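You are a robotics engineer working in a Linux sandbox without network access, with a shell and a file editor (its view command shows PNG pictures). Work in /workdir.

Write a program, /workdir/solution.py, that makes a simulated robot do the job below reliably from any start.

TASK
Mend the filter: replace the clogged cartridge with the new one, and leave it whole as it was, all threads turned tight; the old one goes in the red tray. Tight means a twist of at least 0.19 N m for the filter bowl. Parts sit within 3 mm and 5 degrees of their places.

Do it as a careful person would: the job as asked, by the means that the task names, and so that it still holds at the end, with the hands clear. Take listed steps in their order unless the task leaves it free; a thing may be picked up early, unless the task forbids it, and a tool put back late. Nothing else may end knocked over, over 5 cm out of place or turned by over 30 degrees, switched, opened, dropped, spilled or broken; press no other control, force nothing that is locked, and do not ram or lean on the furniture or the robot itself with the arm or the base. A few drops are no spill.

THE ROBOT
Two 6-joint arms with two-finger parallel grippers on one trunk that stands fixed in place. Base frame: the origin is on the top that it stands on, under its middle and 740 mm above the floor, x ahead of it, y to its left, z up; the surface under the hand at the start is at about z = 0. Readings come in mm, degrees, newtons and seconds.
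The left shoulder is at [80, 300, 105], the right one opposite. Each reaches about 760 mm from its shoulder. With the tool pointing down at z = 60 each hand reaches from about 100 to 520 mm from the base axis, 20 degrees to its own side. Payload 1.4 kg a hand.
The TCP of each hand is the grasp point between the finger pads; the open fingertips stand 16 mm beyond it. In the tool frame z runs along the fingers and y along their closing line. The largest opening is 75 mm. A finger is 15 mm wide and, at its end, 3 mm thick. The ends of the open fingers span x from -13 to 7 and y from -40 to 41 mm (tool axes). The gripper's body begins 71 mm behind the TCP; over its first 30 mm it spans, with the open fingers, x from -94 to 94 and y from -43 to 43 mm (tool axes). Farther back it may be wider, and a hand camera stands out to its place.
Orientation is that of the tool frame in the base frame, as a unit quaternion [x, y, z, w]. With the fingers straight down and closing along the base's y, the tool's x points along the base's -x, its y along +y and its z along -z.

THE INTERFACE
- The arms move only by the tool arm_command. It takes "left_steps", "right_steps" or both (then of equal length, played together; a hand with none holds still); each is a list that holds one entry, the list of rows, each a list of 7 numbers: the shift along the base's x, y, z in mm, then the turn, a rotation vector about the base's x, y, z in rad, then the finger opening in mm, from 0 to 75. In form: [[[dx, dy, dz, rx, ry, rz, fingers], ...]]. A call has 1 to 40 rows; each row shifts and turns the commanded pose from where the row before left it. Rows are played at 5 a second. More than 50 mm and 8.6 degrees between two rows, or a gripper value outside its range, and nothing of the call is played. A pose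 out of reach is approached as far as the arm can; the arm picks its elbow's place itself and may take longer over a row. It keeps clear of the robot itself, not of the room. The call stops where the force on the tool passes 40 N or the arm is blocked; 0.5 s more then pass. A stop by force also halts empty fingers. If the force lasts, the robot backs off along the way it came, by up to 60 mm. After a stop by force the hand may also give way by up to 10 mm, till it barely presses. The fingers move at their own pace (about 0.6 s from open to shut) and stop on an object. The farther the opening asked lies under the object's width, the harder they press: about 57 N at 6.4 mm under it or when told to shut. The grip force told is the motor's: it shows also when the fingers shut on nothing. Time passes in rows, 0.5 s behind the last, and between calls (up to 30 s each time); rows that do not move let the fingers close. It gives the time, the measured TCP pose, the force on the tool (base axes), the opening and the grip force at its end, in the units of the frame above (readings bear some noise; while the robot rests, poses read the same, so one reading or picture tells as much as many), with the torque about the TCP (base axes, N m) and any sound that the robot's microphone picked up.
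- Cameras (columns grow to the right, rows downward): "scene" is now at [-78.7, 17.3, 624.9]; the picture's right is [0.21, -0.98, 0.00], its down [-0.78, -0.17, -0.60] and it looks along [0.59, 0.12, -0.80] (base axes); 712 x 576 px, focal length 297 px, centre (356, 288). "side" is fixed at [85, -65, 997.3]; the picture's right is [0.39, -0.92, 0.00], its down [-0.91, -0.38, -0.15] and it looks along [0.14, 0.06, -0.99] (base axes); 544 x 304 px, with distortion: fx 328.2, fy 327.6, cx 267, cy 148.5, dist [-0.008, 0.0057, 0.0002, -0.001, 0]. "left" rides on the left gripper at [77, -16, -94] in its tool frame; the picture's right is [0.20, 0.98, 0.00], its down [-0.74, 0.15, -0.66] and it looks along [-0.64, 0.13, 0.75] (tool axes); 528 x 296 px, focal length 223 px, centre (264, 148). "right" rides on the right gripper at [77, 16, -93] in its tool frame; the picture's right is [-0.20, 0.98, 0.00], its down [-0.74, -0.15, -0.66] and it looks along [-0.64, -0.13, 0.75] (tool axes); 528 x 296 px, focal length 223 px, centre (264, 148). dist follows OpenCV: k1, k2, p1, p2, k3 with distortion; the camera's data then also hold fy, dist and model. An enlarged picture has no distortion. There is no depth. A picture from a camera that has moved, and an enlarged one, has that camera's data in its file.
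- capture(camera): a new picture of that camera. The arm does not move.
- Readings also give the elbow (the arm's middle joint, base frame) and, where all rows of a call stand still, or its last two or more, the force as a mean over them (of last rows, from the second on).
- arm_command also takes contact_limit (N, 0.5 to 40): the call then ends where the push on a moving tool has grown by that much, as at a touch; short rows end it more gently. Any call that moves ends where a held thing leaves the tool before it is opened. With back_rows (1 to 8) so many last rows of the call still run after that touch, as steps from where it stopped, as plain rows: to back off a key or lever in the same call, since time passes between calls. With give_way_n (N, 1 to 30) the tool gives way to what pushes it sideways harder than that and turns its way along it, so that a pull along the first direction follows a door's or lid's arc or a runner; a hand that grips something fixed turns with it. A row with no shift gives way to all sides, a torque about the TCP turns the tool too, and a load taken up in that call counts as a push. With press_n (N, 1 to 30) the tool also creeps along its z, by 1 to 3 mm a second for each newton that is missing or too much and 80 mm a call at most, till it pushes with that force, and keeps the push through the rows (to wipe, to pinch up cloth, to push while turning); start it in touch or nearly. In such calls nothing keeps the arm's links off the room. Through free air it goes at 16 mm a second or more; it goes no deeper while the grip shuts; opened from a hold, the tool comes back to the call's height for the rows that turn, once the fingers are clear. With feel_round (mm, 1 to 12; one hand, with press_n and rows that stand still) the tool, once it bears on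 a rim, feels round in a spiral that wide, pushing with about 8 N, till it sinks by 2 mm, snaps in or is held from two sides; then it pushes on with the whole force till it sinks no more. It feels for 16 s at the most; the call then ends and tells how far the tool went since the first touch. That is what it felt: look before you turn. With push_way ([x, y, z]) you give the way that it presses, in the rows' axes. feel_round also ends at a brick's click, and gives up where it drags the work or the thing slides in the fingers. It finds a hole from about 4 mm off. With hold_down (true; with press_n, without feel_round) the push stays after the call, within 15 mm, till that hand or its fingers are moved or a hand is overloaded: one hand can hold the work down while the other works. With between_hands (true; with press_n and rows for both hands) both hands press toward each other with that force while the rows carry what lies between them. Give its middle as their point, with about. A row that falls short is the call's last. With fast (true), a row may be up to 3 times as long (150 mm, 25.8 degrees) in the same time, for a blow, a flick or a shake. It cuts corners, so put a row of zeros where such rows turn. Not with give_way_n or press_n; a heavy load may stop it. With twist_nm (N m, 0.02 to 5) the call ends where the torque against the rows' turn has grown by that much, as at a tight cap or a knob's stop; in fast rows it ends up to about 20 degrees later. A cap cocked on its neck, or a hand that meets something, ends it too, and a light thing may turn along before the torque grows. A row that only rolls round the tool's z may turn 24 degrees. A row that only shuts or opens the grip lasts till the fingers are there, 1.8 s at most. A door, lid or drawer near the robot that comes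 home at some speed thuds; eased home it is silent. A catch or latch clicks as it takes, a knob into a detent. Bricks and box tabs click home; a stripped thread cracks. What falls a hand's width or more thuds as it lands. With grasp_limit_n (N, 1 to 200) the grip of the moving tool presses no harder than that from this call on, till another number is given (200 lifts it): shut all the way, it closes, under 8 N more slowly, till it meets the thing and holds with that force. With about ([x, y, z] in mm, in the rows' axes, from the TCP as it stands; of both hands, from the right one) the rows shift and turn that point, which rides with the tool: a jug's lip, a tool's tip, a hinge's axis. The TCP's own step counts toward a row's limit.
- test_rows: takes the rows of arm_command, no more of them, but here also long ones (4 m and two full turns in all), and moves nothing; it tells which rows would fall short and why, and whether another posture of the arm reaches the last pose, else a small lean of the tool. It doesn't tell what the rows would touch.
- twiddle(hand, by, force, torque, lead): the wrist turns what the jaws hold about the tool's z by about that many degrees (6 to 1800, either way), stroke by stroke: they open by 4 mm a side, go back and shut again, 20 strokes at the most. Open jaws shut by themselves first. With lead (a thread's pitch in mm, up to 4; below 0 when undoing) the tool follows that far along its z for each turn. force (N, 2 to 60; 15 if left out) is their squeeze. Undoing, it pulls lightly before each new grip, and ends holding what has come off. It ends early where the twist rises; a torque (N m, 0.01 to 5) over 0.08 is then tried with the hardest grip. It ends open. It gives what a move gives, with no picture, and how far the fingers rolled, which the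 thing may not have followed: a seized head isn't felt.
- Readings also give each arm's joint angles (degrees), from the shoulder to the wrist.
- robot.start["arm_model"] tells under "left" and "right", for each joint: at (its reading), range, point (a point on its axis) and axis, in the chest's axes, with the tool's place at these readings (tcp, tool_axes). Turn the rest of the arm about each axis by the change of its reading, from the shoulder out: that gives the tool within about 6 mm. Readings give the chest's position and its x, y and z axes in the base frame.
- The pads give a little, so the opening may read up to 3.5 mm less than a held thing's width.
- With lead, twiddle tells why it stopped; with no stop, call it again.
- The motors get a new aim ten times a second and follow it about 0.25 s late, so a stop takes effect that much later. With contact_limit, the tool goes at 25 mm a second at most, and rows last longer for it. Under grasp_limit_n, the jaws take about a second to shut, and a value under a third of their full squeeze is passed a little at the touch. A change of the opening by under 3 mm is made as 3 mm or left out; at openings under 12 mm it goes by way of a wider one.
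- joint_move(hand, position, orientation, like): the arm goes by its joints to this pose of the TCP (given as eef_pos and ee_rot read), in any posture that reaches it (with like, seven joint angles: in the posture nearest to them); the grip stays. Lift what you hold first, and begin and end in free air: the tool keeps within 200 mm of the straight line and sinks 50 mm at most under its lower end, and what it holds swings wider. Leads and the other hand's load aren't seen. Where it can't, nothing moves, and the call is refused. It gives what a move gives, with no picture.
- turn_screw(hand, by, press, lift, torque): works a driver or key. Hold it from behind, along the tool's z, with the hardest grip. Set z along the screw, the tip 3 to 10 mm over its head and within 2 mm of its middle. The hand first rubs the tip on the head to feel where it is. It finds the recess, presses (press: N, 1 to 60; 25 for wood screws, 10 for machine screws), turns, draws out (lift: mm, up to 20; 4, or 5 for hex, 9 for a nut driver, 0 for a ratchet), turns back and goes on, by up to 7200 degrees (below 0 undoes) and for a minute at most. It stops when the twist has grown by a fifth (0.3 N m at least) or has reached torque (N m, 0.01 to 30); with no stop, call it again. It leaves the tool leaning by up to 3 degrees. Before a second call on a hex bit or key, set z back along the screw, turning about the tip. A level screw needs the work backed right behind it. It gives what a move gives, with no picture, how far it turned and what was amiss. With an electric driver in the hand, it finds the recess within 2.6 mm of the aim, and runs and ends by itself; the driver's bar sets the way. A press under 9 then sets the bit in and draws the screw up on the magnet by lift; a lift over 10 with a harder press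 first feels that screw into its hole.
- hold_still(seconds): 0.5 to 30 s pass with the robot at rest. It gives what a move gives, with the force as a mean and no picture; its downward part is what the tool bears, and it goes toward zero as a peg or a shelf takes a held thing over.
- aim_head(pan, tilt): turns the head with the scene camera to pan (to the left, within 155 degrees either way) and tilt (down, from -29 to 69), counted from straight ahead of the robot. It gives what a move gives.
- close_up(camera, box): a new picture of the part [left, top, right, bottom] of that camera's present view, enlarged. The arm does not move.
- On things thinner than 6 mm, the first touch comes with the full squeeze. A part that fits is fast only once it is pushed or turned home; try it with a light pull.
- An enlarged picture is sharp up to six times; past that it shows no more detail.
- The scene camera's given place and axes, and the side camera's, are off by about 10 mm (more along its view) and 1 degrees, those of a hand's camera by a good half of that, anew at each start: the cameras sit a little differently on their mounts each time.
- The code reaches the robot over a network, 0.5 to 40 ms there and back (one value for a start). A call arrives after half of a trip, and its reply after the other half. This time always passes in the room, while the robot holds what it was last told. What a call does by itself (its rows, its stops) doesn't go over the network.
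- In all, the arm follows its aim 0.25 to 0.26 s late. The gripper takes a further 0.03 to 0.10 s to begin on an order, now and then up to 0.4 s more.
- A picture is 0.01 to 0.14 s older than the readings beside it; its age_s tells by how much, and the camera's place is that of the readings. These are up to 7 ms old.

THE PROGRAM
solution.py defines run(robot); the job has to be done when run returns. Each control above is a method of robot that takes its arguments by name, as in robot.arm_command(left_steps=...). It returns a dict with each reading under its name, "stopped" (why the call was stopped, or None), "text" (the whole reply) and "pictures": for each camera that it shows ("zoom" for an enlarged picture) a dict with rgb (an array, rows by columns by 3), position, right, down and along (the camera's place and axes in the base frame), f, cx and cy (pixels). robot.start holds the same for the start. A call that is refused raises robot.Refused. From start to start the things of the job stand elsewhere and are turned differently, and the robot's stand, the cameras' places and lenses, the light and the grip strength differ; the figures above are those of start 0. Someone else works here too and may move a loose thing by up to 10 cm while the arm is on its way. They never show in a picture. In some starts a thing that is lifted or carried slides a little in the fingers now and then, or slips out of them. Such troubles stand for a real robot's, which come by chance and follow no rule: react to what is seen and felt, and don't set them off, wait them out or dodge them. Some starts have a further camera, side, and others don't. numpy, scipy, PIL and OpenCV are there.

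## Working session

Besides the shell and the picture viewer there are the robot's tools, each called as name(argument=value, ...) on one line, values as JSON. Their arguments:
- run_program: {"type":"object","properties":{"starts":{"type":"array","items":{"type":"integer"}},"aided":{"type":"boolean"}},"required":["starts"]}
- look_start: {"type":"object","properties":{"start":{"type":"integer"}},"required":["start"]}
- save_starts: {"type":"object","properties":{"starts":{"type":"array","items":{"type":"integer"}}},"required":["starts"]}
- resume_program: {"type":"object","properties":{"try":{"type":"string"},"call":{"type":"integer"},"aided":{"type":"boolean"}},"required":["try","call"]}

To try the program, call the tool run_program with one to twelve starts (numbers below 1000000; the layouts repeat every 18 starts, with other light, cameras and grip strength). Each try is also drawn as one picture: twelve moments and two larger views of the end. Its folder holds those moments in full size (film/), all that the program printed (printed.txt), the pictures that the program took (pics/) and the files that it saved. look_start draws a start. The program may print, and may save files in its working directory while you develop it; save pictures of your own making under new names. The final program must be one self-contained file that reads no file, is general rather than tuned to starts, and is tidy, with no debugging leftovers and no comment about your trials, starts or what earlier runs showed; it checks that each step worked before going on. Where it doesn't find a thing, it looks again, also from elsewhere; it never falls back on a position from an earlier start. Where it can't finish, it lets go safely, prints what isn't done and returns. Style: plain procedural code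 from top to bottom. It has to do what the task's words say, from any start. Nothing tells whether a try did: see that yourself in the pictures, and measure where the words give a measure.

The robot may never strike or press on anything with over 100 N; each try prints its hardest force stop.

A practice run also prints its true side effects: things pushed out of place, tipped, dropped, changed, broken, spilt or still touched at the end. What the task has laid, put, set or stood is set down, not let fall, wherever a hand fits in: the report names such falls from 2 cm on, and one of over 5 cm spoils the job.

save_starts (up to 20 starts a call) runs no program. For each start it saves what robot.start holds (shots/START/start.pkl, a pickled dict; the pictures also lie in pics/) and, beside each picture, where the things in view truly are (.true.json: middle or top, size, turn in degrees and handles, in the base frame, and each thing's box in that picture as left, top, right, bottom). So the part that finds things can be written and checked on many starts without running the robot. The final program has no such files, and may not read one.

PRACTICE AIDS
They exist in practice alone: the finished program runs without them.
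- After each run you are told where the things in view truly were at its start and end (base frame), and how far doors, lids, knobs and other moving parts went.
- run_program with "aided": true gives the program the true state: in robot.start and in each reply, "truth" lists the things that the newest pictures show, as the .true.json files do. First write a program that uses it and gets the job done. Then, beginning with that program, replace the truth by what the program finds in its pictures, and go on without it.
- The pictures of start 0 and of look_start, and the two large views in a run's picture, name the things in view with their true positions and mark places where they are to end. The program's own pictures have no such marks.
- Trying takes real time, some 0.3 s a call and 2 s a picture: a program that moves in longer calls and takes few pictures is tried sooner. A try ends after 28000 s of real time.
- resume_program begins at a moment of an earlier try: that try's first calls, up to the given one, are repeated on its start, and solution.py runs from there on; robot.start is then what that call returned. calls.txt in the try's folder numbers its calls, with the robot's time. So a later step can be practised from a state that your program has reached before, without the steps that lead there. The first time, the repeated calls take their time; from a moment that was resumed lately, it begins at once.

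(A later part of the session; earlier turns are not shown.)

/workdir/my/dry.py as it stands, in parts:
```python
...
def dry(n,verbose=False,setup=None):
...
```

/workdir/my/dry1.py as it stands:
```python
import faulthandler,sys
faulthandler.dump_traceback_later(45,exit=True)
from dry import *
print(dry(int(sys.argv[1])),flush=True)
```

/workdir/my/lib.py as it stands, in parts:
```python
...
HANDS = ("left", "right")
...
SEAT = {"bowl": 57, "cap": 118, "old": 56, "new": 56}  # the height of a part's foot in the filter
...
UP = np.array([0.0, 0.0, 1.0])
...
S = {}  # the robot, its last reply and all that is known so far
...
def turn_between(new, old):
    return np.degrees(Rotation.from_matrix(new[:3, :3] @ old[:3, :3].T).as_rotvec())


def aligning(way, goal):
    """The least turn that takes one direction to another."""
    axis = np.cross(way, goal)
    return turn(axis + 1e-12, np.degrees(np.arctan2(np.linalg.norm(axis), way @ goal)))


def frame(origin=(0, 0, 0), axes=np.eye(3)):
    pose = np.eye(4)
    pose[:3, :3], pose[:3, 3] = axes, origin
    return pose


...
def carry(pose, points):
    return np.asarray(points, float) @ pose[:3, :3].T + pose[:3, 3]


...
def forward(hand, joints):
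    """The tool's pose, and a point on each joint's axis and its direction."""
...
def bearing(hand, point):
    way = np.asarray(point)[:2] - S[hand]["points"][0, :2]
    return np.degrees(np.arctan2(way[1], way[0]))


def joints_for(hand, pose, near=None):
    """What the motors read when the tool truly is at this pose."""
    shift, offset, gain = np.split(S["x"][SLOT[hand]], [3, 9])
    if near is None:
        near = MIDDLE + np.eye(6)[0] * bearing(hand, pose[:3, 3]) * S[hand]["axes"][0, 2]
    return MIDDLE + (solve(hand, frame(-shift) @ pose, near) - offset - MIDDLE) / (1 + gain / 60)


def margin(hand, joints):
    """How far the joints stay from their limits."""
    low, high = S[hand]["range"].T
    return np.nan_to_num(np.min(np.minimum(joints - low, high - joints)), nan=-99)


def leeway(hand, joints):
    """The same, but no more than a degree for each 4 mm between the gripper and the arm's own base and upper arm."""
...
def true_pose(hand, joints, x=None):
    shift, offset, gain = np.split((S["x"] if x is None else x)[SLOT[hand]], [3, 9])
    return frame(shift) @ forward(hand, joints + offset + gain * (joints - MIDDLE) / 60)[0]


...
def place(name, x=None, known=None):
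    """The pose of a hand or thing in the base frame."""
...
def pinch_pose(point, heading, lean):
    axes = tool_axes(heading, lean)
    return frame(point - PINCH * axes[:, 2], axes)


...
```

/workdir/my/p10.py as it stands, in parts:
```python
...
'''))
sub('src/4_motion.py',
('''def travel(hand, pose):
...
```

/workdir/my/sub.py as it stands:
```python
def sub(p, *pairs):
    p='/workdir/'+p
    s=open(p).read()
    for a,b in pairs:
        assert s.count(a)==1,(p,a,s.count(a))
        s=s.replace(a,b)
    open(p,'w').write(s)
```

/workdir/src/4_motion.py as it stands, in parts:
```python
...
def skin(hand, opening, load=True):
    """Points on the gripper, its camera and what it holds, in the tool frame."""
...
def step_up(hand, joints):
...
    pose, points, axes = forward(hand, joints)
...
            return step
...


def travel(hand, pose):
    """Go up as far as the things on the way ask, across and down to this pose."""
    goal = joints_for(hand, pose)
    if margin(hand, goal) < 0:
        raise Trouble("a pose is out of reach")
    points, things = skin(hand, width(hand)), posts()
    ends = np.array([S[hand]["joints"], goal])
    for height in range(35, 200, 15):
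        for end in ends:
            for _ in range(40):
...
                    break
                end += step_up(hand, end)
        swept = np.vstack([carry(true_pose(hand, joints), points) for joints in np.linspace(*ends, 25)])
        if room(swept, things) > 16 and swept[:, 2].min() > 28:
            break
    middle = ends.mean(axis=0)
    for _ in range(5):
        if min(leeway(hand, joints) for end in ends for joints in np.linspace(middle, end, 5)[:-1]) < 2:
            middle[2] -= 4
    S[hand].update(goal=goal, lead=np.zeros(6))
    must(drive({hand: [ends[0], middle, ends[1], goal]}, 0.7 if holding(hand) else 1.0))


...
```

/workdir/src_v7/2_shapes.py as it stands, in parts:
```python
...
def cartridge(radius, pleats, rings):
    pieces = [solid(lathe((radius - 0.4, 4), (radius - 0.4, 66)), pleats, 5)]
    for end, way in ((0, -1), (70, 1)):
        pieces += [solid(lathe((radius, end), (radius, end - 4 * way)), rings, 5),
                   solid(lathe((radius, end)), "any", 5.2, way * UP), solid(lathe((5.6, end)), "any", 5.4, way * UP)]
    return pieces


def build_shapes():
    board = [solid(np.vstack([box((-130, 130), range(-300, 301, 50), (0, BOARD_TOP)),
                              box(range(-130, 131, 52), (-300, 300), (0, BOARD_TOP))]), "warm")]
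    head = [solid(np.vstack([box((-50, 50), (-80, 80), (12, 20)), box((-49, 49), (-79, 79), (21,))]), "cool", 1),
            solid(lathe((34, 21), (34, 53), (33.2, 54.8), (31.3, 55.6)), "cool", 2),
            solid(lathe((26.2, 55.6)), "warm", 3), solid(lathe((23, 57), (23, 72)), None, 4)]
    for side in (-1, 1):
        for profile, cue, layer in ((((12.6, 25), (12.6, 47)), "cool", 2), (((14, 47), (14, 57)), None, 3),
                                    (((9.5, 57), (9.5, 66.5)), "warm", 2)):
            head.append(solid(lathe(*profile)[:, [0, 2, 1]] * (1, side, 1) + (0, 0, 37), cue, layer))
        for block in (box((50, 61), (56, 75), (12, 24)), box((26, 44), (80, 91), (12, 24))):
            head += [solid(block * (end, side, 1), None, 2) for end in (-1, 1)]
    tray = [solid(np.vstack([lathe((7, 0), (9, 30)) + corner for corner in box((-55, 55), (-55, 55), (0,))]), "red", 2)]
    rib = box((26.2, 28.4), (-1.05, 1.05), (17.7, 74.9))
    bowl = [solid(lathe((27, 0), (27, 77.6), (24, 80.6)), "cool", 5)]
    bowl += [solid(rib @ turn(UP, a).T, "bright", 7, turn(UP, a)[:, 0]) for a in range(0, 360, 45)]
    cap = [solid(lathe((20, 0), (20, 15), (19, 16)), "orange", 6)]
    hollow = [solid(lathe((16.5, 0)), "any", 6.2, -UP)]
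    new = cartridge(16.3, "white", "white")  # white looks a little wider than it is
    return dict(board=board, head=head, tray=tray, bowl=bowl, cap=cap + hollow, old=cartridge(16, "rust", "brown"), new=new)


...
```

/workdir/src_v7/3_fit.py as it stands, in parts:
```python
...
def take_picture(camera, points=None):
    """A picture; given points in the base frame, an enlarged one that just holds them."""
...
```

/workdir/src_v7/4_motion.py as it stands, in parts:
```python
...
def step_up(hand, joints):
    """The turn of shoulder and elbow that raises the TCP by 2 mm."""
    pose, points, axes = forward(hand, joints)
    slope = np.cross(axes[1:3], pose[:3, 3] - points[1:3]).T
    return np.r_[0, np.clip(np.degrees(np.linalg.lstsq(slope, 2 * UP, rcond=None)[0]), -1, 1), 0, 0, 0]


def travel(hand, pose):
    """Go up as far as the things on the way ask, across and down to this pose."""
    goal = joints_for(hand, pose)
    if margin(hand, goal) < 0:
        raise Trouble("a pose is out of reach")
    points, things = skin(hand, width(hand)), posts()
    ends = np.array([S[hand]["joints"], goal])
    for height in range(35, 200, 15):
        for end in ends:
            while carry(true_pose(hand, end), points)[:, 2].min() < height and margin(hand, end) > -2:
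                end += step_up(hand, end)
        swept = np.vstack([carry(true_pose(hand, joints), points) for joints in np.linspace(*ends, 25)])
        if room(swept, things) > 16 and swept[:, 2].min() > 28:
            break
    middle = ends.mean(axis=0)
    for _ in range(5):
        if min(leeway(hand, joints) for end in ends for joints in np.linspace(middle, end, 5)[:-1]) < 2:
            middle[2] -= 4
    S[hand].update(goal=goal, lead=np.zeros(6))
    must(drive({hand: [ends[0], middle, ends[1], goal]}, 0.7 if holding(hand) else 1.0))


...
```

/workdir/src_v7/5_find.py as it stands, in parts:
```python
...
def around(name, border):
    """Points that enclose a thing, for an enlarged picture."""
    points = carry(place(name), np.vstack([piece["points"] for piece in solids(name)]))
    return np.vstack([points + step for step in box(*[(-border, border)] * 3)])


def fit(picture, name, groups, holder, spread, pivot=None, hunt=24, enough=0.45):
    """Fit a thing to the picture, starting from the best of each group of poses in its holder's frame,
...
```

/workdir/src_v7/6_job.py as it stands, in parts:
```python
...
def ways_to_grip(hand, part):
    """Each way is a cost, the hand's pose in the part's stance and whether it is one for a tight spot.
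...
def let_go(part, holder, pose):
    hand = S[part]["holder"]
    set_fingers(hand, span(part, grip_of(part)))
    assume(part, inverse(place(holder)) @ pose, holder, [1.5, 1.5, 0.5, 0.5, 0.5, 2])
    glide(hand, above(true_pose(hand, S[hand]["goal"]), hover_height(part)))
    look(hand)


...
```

```bash
cd /workdir; cat > my/p12.py <<'E'
from sub import sub
sub('src/4_motion.py',
('''    """The turn of shoulder and elbow that raises the TCP by 2 mm."""
    pose, points, axes = forward(hand, joints)
    slope = np.cross(axes[1:3], pose[:3, 3] - points[1:3]).T
    return np.r_[0, np.clip(np.degrees(np.linalg.lstsq(slope, 2 * UP, rcond=None)[0]), -1, 1), 0, 0, 0]
''','''    """The joints' turn that raises the TCP by some 2 mm: straight up, else with the wrist still, else by the elbow."""
    pose, points, axes = forward(hand, joints)
    slope = np.vstack([np.cross(axes, pose[:3, 3] - points).T, axes.T])
    for free in ([1, 2, 3], [1, 2]):
        step = np.zeros(6)
        step[free] = np.degrees(np.linalg.lstsq(slope[:, free], np.r_[2 * UP, 0, 0, 0], rcond=None)[0])
        if np.abs(step).max() < 2 and leeway(hand, joints + step) > min(4, leeway(hand, joints) - 0.001):
            return step
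    return -0.5 * np.eye(6)[2]
'''),
('''            while carry(true_pose(hand, end), points)[:, 2].min() < height and margin(hand, end) > -2:
                end += step_up(hand, end)
''','''            for _ in range(40):
                if carry(true_pose(hand, end), points)[:, 2].min() < height:
                    end += step_up(hand, end)
'''))
E
PYTHONPATH=my python3 my/p12.py; python3 - <<'E'
import re
p='/workdir/src/4_motion.py'; s=open(p).read()
s=s.replace('''                if carry(true_pose(hand, end), points)[:, 2].min() < height:
                    end += step_up(hand, end)
''','''                if carry(true_pose(hand, end), points)[:, 2].min() >= height:
                    break
                end += step_up(hand, end)
''')
open(p,'w').write(s)
E
python3 my/build.py -
cat > my/st1.py <<'E'
from dry import *
dry(9)
rng=np.random.default_rng(0); out=[]
for h in HANDS:
    pts=skin(h,60,False)
    while len(out)<300*(1+HANDS.index(h)):
        p=np.r_[rng.uniform(80,480),rng.uniform(-400,400),rng.uniform(25,90)]
        P=pinch_pose(p,bearing(h,p)+rng.uniform(-90,90),rng.uniform(0,37)); j=joints_for(h,P)
        if leeway(h,j)<2.5: continue
        e=j.copy(); n=0
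        while carry(true_pose(h,e),pts)[:,2].min()<130 and n<200: e+=step_up(h,e); n+=1
        Q=true_pose(h,e); d=np.linalg.norm(p[:2]-S[h]['points'][0,:2])
        out.append((d,n,np.linalg.norm((Q-P)[:2,3]),np.linalg.norm(turn_between(Q,P)),leeway(h,e),min(leeway(h,k) for k in np.linspace(j,e,9))))
o=np.array(out)
for a,b in ((0,130),(130,180),(180,250),(250,350),(350,600)):
    m=o[(o[:,0]>a)&(o[:,0]<=b)]
    if len(m): print(a,b,len(m),'steps',m[:,1].max(),'drift',np.percentile(m[:,2],[50,90,100]).round(),'turn',np.percentile(m[:,3],[50,100]).round(),'lee',m[:,4].min().round(1),m[:,5].min().round(1))
E
OMP_NUM_THREADS=1 timeout 250 python3 my/st1.py;  seq 0 17 | OMP_NUM_THREADS=1 xargs -P2 -n1 python3 my/dry1.py 2>&1 | cut -c1-300
```

```text
130 180 33 steps 56.0 drift [0. 0. 0.] turn [0. 8.] lee 4.1 3.4
180 250 91 steps 57.0 drift [0. 0. 0.] turn [0. 6.] lee 4.2 4.2
250 350 181 steps 57.0 drift [0. 0. 0.] turn [0. 3.] lee 4.0 4.0
350 600 294 steps 60.0 drift [0. 0. 1.] turn [ 0. 13.] lee 3.5 3.5
0: bowl:r0/16/75 ->bowl[35, -165] cap:r0/10/66 meet14,14 ->old[0, 0] ->cap[5, -255] new:r0/10/58 cap:r0/10/66 bowl:r0/19/75 The filter is mended. calls 204 t 312 cpu 8
1: bowl:r0/19/75 ->bowl[35, -165] cap:r0/13/66 meet17,14 ->old[0, 0] ->cap[80, -90] new:r0/10/58 cap:r-80/13/66 bowl:r0/22/75 The filter is mended. calls 230 t 357 cpu 9
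2: bowl:r0/16/75 ->bowl[65, -135] cap:r0/10/66 meet15,14 ->old[0, 0] ->cap[-25, -270] new:r0/10/58 cap:r20/10/66 bowl:r0/19/75 The filter is mended. calls 227 t 330 cpu 7
3: bowl:r0/19/75 ->bowl[-10, -240] cap:r0/13/66 meet17,14 ->old[0, 0] ->cap[35, -150] new:l81/1/58 meet20,20 ->new[-100, -210] new:r0/10/58 cap:r-40/13/66 bowl:r0/22/75 The filter is mended. calls 257 t 387 cpu 10
4: bowl:r0/16/75 ->bowl[35, -165] cap:r0/10/66 meet15,14 ->old[0, 0] ->cap[5, -255] new:r0/10/58 cap:r0/10/66 bowl:r0/19/75 The filter is mended. calls 204 t 311 cpu 7
5: bowl:r0/16/75 ->bowl[35, -195] cap:r0/10/66 meet15,14 ->old[0, 0] ->cap[-25, -270] new:r0/10/58 cap:r40/10/66 bowl:r0/16/75 The filter is mended. calls 204 t 313 cpu 7
6: bowl:r0/19/75 ->bowl[-10, -240] cap:r0/13/66 meet17,14 ->old[0, 0] ->cap[35, -150] new:r0/10/58 cap:r-40/13/66 bowl:r0/22/75 The filter is mended. calls 230 t 348 cpu 9
7: bowl:r0/22/75 ->bowl[35, -180] cap:r0/16/66 meet13,14 ->old[0, 0] ->cap[80, -90] new:r0/13/58 cap:r-20/13/66 bowl:r0/22/75 The filter is mended. calls 230 t 357 cpu 10
8: bowl:r0/16/75 ->bowl[35, -165] cap:r0/10/66 meet15,14 ->old[0, 0] ->cap[5, -255] new:r-20/10/58 cap:r0/10/66 bowl:r0/19/75 The filter is mended. calls 204 t 311 cpu 7
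9: bowl:r0/16/75 ->bowl[50, -150] cap:r0/10/66 meet15,14 ->old[0, 0] ->cap[-100, -270] new:r-40/10/58 cap:r-40/10/66 bowl:r0/16/75 The filter is mended. calls 204 t 315 cpu 7
10: bowl:r0/13/75 ->bowl[-85, -270] cap:r0/10/66 meet15,14 ->old[0, 0] ->cap[65, -120] new:r0/10/58 cap:r0/10/66 bowl:r-20/16/75 The filter is mended. calls 227 t 333 cpu 7
11: bowl:r0/19/75 ->bowl[-10, -240] cap:r0/13/66 meet17,14 ->old[0, 0] ->cap[-100, -270] new:r0/10/58 cap:r-20/13/66 bowl:r0/22/75 The filter is mended. calls 204 t 315 cpu 9
12: bowl:r0/19/75 ->bowl[-10, -240] cap:r0/13/66 meet17,14 ->old[0, 0] ->cap[35, -150] new:r0/13/58 cap:r-40/13/66 bowl:r0/22/75 The filter is mended. calls 230 t 348 cpu 9
13: bowl:r0/16/75 ->bowl[35, -165] cap:r0/10/66 meet15,14 ->old[0, 0] ->cap[5, -255] new:r-65/1/58 meet20,20 ->new[80, 105] new:r0/19/58 cap:r0/10/66 bowl:r0/19/75 The filter is mended. calls 277 t 391 cpu 10
14: bowl:r0/22/75 ->bowl[-10, -240] cap:r0/16/66 meet14,14 ->old[0, 0] ->cap[35, -150] new:r0/16/58 cap:r-60/16/66 bowl:r0/25/75 The filter is mended. calls 230 t 355 cpu 11
15: bowl:r0/16/75 ->bowl[35, -165] cap:r0/10/66 meet15,14 ->old[0, 0] ->cap[-70, -270] new:r0/10/58 cap:r20/10/66 bowl:r0/16/75 The filter is mended. calls 227 t 329 cpu 7
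16: bowl:r0/16/75 ->bowl[-10, -240] cap:r0/10/66 meet15,14 ->old[0, 0] ->cap[80, 0] new:r0/10/58 cap:r0/10/66 bowl:r0/16/75 The filter is mended. calls 204 t 309 cpu 7
17: bowl:r0/19/75 ->bowl[35, -165] cap:r0/13/66 meet16,14 ->old[0, 0] ->cap[5, -255] new:r0/10/58 cap:r0/10/66 bowl:r0/19/75 The filter is mended. calls 204 t 312 cpu 8
```

```bash
cd /workdir; cp -r src src_v8; awk 'length>120{print FILENAME":"FNR": "length": "$0}' src/*.py; python3 - <<'E'
import ast,glob,re
s=''.join(open(f).read() for f in sorted(glob.glob('/workdir/src/[0-9]*.py')))
t=ast.parse(s)
for n in t.body:
    names=[n.name] if isinstance(n,(ast.FunctionDef,ast.ClassDef)) else [x.id for tg in getattr(n,'targets',[]) for x in ast.walk(tg) if isinstance(x,ast.Name)]
    for k in names:
        if len(re.findall(r'\b'+k+r'\b',s))<2: print('unused',k)
    if isinstance(n,ast.FunctionDef):
        used={x.id for x in ast.walk(n) if isinstance(x,ast.Name) and isinstance(x.ctx,ast.Load)}
        st={x.id for x in ast.walk(n) if isinstance(x,ast.Name) and isinstance(x.ctx,ast.Store)}|{a.arg for a in n.args.args}
        if st-used-{'_'}: print(n.name,st-used-{'_'})
E
cat my/devtail.py | head -70
```

```text
src/2_shapes.py:47: 124:     return dict(board=board, head=head, tray=tray, bowl=bowl, cap=cap + hollow, old=cartridge(16, "rust", "brown"), new=new)
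src/3_fit.py:71: 123:                 keep = keep[behind | (outside > (-0.3 if (its_owner, cover["layer"]) == (owner, piece["layer"]) else gap))]
src/3_fit.py:133: 121:         across = np.column_stack([normal, -(normal * spot[:, :2]).sum(axis=1) / spot[:, 2]]) * picture["f"] / spot[:, 2:]
src/4_motion.py:97: 126:         need = np.maximum(need, np.max([np.linalg.norm(rows[:, :3], axis=1) / 30, np.linalg.norm(rows[:, 3:6], axis=1) / 0.11,
src/5_find.py:140: 121:     half = [(np.cos(a), np.sin(a), 1) for a in np.linspace(0, np.pi, 7)] + [(1, 0, z) for z in np.linspace(-0.7, 0.7, 5)]
src/5_find.py:142: 131:     inside, outside = (sample(image, project(picture, middles[:, None] + rim * (size + border) @ basis)) for border in (-3.5, 3.5))
src/5_find.py:175: 121:     """A part that does not stand may have either end up on something; the head camera sees it in much the same place."""
src/5_find.py:223: 121:     return fit(take_picture(hand, around(part, 12)), part, [[grip], moved], hand, [2, 0.7, 2.5, 1, 3, 2], pivot, 12, 0.4)
src/6_job.py:78: 133:     ways = [(cost + 10 * rank, hand, way, tight) for rank, hand in enumerate(hands) for cost, way, tight in ways_to_grip(hand, part)]
src/6_job.py:453: 125:     return np.linalg.norm(pose[:3, 3] - (height or SEAT[part]) * UP) < slack and pose[2, 2] > np.cos(np.radians(1.6 * slack))
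src/6_job.py:505: 130:             let_go(part, "head", frame(carry(place("head"), height * UP), aligning(place(part)[:3, 2], UP) @ place(part)[:3, :3]))
unused run


import pickle, time, traceback, os
np.set_printoptions(precision=1, suppress=True, linewidth=200)
DEV = dict(out=None, calls=0, pics=[], truth={}, depth=0, states={})
TRUE = {'bowl':'filter bowl','cap':'centring cap','old':'clogged cartridge','new':'new cartridge','head':'filter head','tray':'red tray'}
def say(*a):
    print(f"[{DEV['calls']} {S['reply']['t'] if S else 0}]", ' '*DEV['depth'], *a, file=DEV['out'], flush=True)
def snapshot():
    import copy
    d={k:copy.deepcopy(v) for k,v in S.items() if k not in('robot','views','reply')}
    d['reply']={k:v for k,v in S['reply'].items() if k not in('pictures','truth','arm_model')}
    d['views']={k:{a:(b if a!='rgb' else np.zeros(b.shape[:2]+(0,),np.uint8)) for a,b in v.items() if a!='cues'} for k,v in S['views'].items()}
    return d
class Spy:
    def __init__(s, r): s.r=r; s.start=r.start; s.Refused=r.Refused
    def __getattr__(s, n):
        def f(**k):
            r=getattr(s.r,n)(**k); DEV['calls']+=1
            if n in('capture','close_up'): DEV['truth']={t['name']:t for t in r.get('truth') or []}
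            if r.get('stopped'): say('STOPPED',r['stopped'])
            extra=[l for l in r['text'].split('\n') if not l.startswith(('left_','right_','chest','head','t:')) and 'allow a turn' not in l or 'reach' in l] if n not in('capture','close_up') else []
            if extra: say('TEXT',extra)
            return r
        return f
def true_rel(part):
    t,h=DEV['truth'].get(TRUE[part]),DEV['truth'].get('filter head') or DEV.get('head')
    if h: DEV['head']=h
    if not t or not h: return None
    return np.array(t['centre'])-np.array(h['centre'])*(1,1,0),t['tilt'],t['yaw']
def est_rel(part):
    T=place(part); H=place('head'); yaw=np.degrees(np.arctan2(H[1,0],H[0,0]))
    return turn(UP,-yaw)@(carry(T,(0,0,SIZE[part][1]/2))-H[:3,3]),np.degrees(np.arccos(np.clip(T[2,2],-1,1)))
def compare(part):
    t=true_rel(part); e=est_rel(part)
    return f'{part}: est {e[0]} tilt {e[1]:.1f}'+(f' ERR {e[0]-t[0]} true tilt {t[1]}' if t else '')
def show(hand,tag=''):
    r=S['reply']; a=S[hand]; G=true_pose(hand,a['goal']); N=place(hand)
    say(tag,hand,'at',N[:3,3],'off',N[:3,3]-G[:3,3],turn_between(N,G),'F',r[hand+'_contact_force'],'T',r[hand+'_wrist_torque'],'w',r[hand+'_grip_width'],r[hand+'_gripper_force'],'q',a['joints'].round(0))
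_observe,_take=observe,take_picture
def take_picture(camera,points=None):
    p=_take(camera,points); p['n']=DEV['calls']
    DEV['pics'].append(dict(n=DEV['calls'],pic={k:v for k,v in p.items() if k!='rgb'},state=snapshot(),truth=DEV['truth'],stack=[f.name for f in traceback.extract_stack() if f.name!='g'][-5:-1]))
    return p
def observe(picture,names,*a,**k):
    cam=picture['camera']; h=cam.split()[0]; ref=h if h in HANDS else cam
    b=inverse(place('head'))@place(ref) if 'head' in S else None; t=time.time()
    r=_observe(picture,names,*a,**k)
    d='' if b is None else ((inverse(place('head'))@place(ref))[:3,3]-b[:3,3],turn_between(inverse(place('head'))@place(ref),b))
    say('observe',picture.get('n'),h,names,f'share {r:.2f}',*d,*[compare(p) for p in names if p in PARTS])
    return r
def traced(name):
    f=globals()[name]
    def g(*a,**k):
        say('>',name,*[x for x in a if isinstance(x,(str,int,float))]); 
        if DEV['depth']<2: DEV['states'][DEV['calls'],name]=snapshot()
        DEV['depth']+=1
        try: return f(*a,**k)
        except Trouble as e:
            say('TROUBLE',e); raise
        finally: DEV['depth']-=1
    globals()[name]=g
def shown(name):
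    f=globals()[name]
    def g(hand,*a,**k):
        n=DEV['calls']; r=f(hand,*a,**k); show(hand,f"{name}({DEV['calls']-n})"); return r
    globals()[name]=g
for _n in ('find_filter','find_tray','calibrate','pick','park','set_down','unscrew','split','insert','screw_down','rest','fetch','locate','stand_up','remove_bowl','remove_cap','discard_old','fit_part','take_stock','give_up','final_check','search','meet','pull_apart','survey'):
    if _n in globals(): traced(_n)
for _n in ('reach','press','set_fingers'): shown(_n)
```

```bash
cd /workdir; cat > my/p13.py <<'E'
from sub import sub
sub('src/2_shapes.py',
('''    new = cartridge(16.3, "white", "white")  # white looks a little wider than it is
    return dict(board=board, head=head, tray=tray, bowl=bowl, cap=cap + hollow, old=cartridge(16, "rust", "brown"), new=new)
''','''    old = cartridge(16, "rust", "brown")
    new = cartridge(16.3, "white", "white")  # white looks a little wider than it is
    return dict(board=board, head=head, tray=tray, bowl=bowl, cap=cap + hollow, old=old, new=new)
'''))
sub('src/3_fit.py',
('''                keep = keep[behind | (outside > (-0.3 if (its_owner, cover["layer"]) == (owner, piece["layer"]) else gap))]
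''','''                joined = (its_owner, cover["layer"]) == (owner, piece["layer"])
                keep = keep[behind | (outside > (-0.3 if joined else gap))]
'''),
('''np.column_stack([normal, -(normal * spot[:, :2]).sum(axis=1) / spot[:, 2]]) * picture''','''np.c_[normal, -(normal * spot[:, :2]).sum(axis=1) / spot[:, 2]] * picture'''))
sub('src/4_motion.py',
('''        need = np.maximum(need, np.max([np.linalg.norm(rows[:, :3], axis=1) / 30, np.linalg.norm(rows[:, 3:6], axis=1) / 0.11,
                                        np.abs(np.diff(track, axis=0)).max(axis=1) / 7], axis=0))
''','''        shifts, turns = (np.linalg.norm(rows[:, k:k + 3], axis=1) for k in (0, 3))
        bends = np.abs(np.diff(track, axis=0)).max(axis=1)
        need = np.maximum(need, np.max([shifts / 30, turns / 0.11, bends / 7], axis=0))
'''))
sub('src/5_find.py',
('''    half = [(np.cos(a), np.sin(a), 1) for a in np.linspace(0, np.pi, 7)] + [(1, 0, z) for z in np.linspace(-0.7, 0.7, 5)]
''','''    half = [(np.cos(a), np.sin(a), 1) for a in np.linspace(0, np.pi, 7)]
    half += [(1, 0, z) for z in np.linspace(-0.7, 0.7, 5)]
'''),
('''rim * (size + border) @ basis)) for border in (-3.5, 3.5))
''','''rim * (size + border) @ basis))
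                       for border in (-3.5, 3.5))
'''),
('''"""A part that does not stand may have either end up on something; the head camera sees it in much the same place."""''',
 '''"""A part that does not stand may have either end up on something, in the same line of the head camera."""'''),
('''    return fit(take_picture(hand, around(part, 12)), part, [[grip], moved], hand,''','''    picture = take_picture(hand, around(part, 12))
    return fit(picture, part, [[grip], moved], hand,'''))
sub('src/6_job.py',
('''    ways = [(cost + 10 * rank, hand, way, tight) for rank, hand in enumerate(hands) for cost, way, tight in ways_to_grip(hand, part)]
''','''    ways = [(cost + 10 * rank, hand, way, tight)
            for rank, hand in enumerate(hands) for cost, way, tight in ways_to_grip(hand, part)]
'''),
('''    return np.linalg.norm(pose[:3, 3] - (height or SEAT[part]) * UP) < slack and pose[2, 2] > np.cos(np.radians(1.6 * slack))
''','''    miss = np.linalg.norm(pose[:3, 3] - (height or SEAT[part]) * UP)
    return miss < slack and pose[2, 2] > np.cos(np.radians(1.6 * slack))
'''),
('''            let_go(part, "head", frame(carry(place("head"), height * UP), aligning(place(part)[:3, 2], UP) @ place(part)[:3, :3]))
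''','''            axes = place(part)[:3, :3]
            let_go(part, "head", frame(carry(place("head"), height * UP), aligning(axes[:, 2], UP) @ axes))
'''))
E
PYTHONPATH=my python3 my/p13.py; awk 'length>120{print FILENAME":"FNR}' src/*.py; python3 my/build.py -; echo 3 9 | OMP_NUM_THREADS=1 xargs -P2 -n1 python3 my/dry1.py 2>&1 | cut -c1-300; cat my/sum.py; tail -n +71 my/devtail.py
```

```text
9: bowl:r0/16/75 ->bowl[50, -150] cap:r0/10/66 meet15,14 ->old[0, 0] ->cap[-100, -270] new:r-40/10/58 cap:r-40/10/66 bowl:r0/16/75 The filter is mended. calls 204 t 315 cpu 7
3: bowl:r0/19/75 ->bowl[-10, -240] cap:r0/13/66 meet17,14 ->old[0, 0] ->cap[35, -150] new:l81/1/58 meet20,20 ->new[-100, -210] new:r0/10/58 cap:r-40/13/66 bowl:r0/22/75 The filter is mended. calls 257 t 387 cpu 11
import sys,glob,re
for d in sorted(glob.glob(f'/workdir/runs/{sys.argv[1]}*'),key=lambda d:int(d.split('start')[1])):
    L=open(d+'/log.txt').read().split('\n'); out=[]; cur=None; last=None
    for l in L:
        m=re.match(r'\[(\d+) ([\d.]+)\]',l)
        if not m:
            if l.strip(): out.append('!'+l.strip()[:80])
            continue
        n=int(m[1])
        if '> fit_part' in l: cur=l.split()[4]; out.append(f'{n}:{cur}'); 
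        elif re.search(r'> (screw_down|take_stock|stand_up|unscrew|remove_cap)',l):
            out.append(f'{n}:'+l.split()[3]); cur=cur if 'stand_up' in l else None
        elif cur and re.search(r"observe \d+ \w+ \['head', 'board'\]",l): out[-1]+='.'
        elif 'DROPPED' in l: out.append(f'\n     {n} '+l[l.index('DROPPED'):])
        elif 'TROUBLE' in l and l.split('TROUBLE')[1]!=last: last=l.split('TROUBLE')[1]; out.append(f'\n     {n} <<{last[:75]}>>')
        elif 'STOPPED' in l and 'torque grew' not in l and 'held thing' not in l: out.append(f'\n     {n} STOP {l[-140:-50]}')
        if 'TROUBLE' not in l: last=None
    s=int(d.split('start')[1]); print(s,f'(L{s%18})',' '.join(out))
_run=run
def run(robot):
    DEV['out']=open('log.txt','w'); t=time.time()
    try:
        if 'RESUME' in globals():
            import base64,zlib
            S.clear(); S.update(pickle.loads(zlib.decompress(base64.b64decode(RESUME)))); S['robot']=Spy(robot); DEV['calls']=RESUME_CALL
            resumed()
        else: _run(Spy(robot))
    except Exception:
        say(traceback.format_exc()); print(traceback.format_exc()[-300:])
    say('real',time.time()-t,'cpu',time.process_time())
    pickle.dump(dict(pics=DEV['pics'],states=DEV['states']),open('dev.pkl','wb'))
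```

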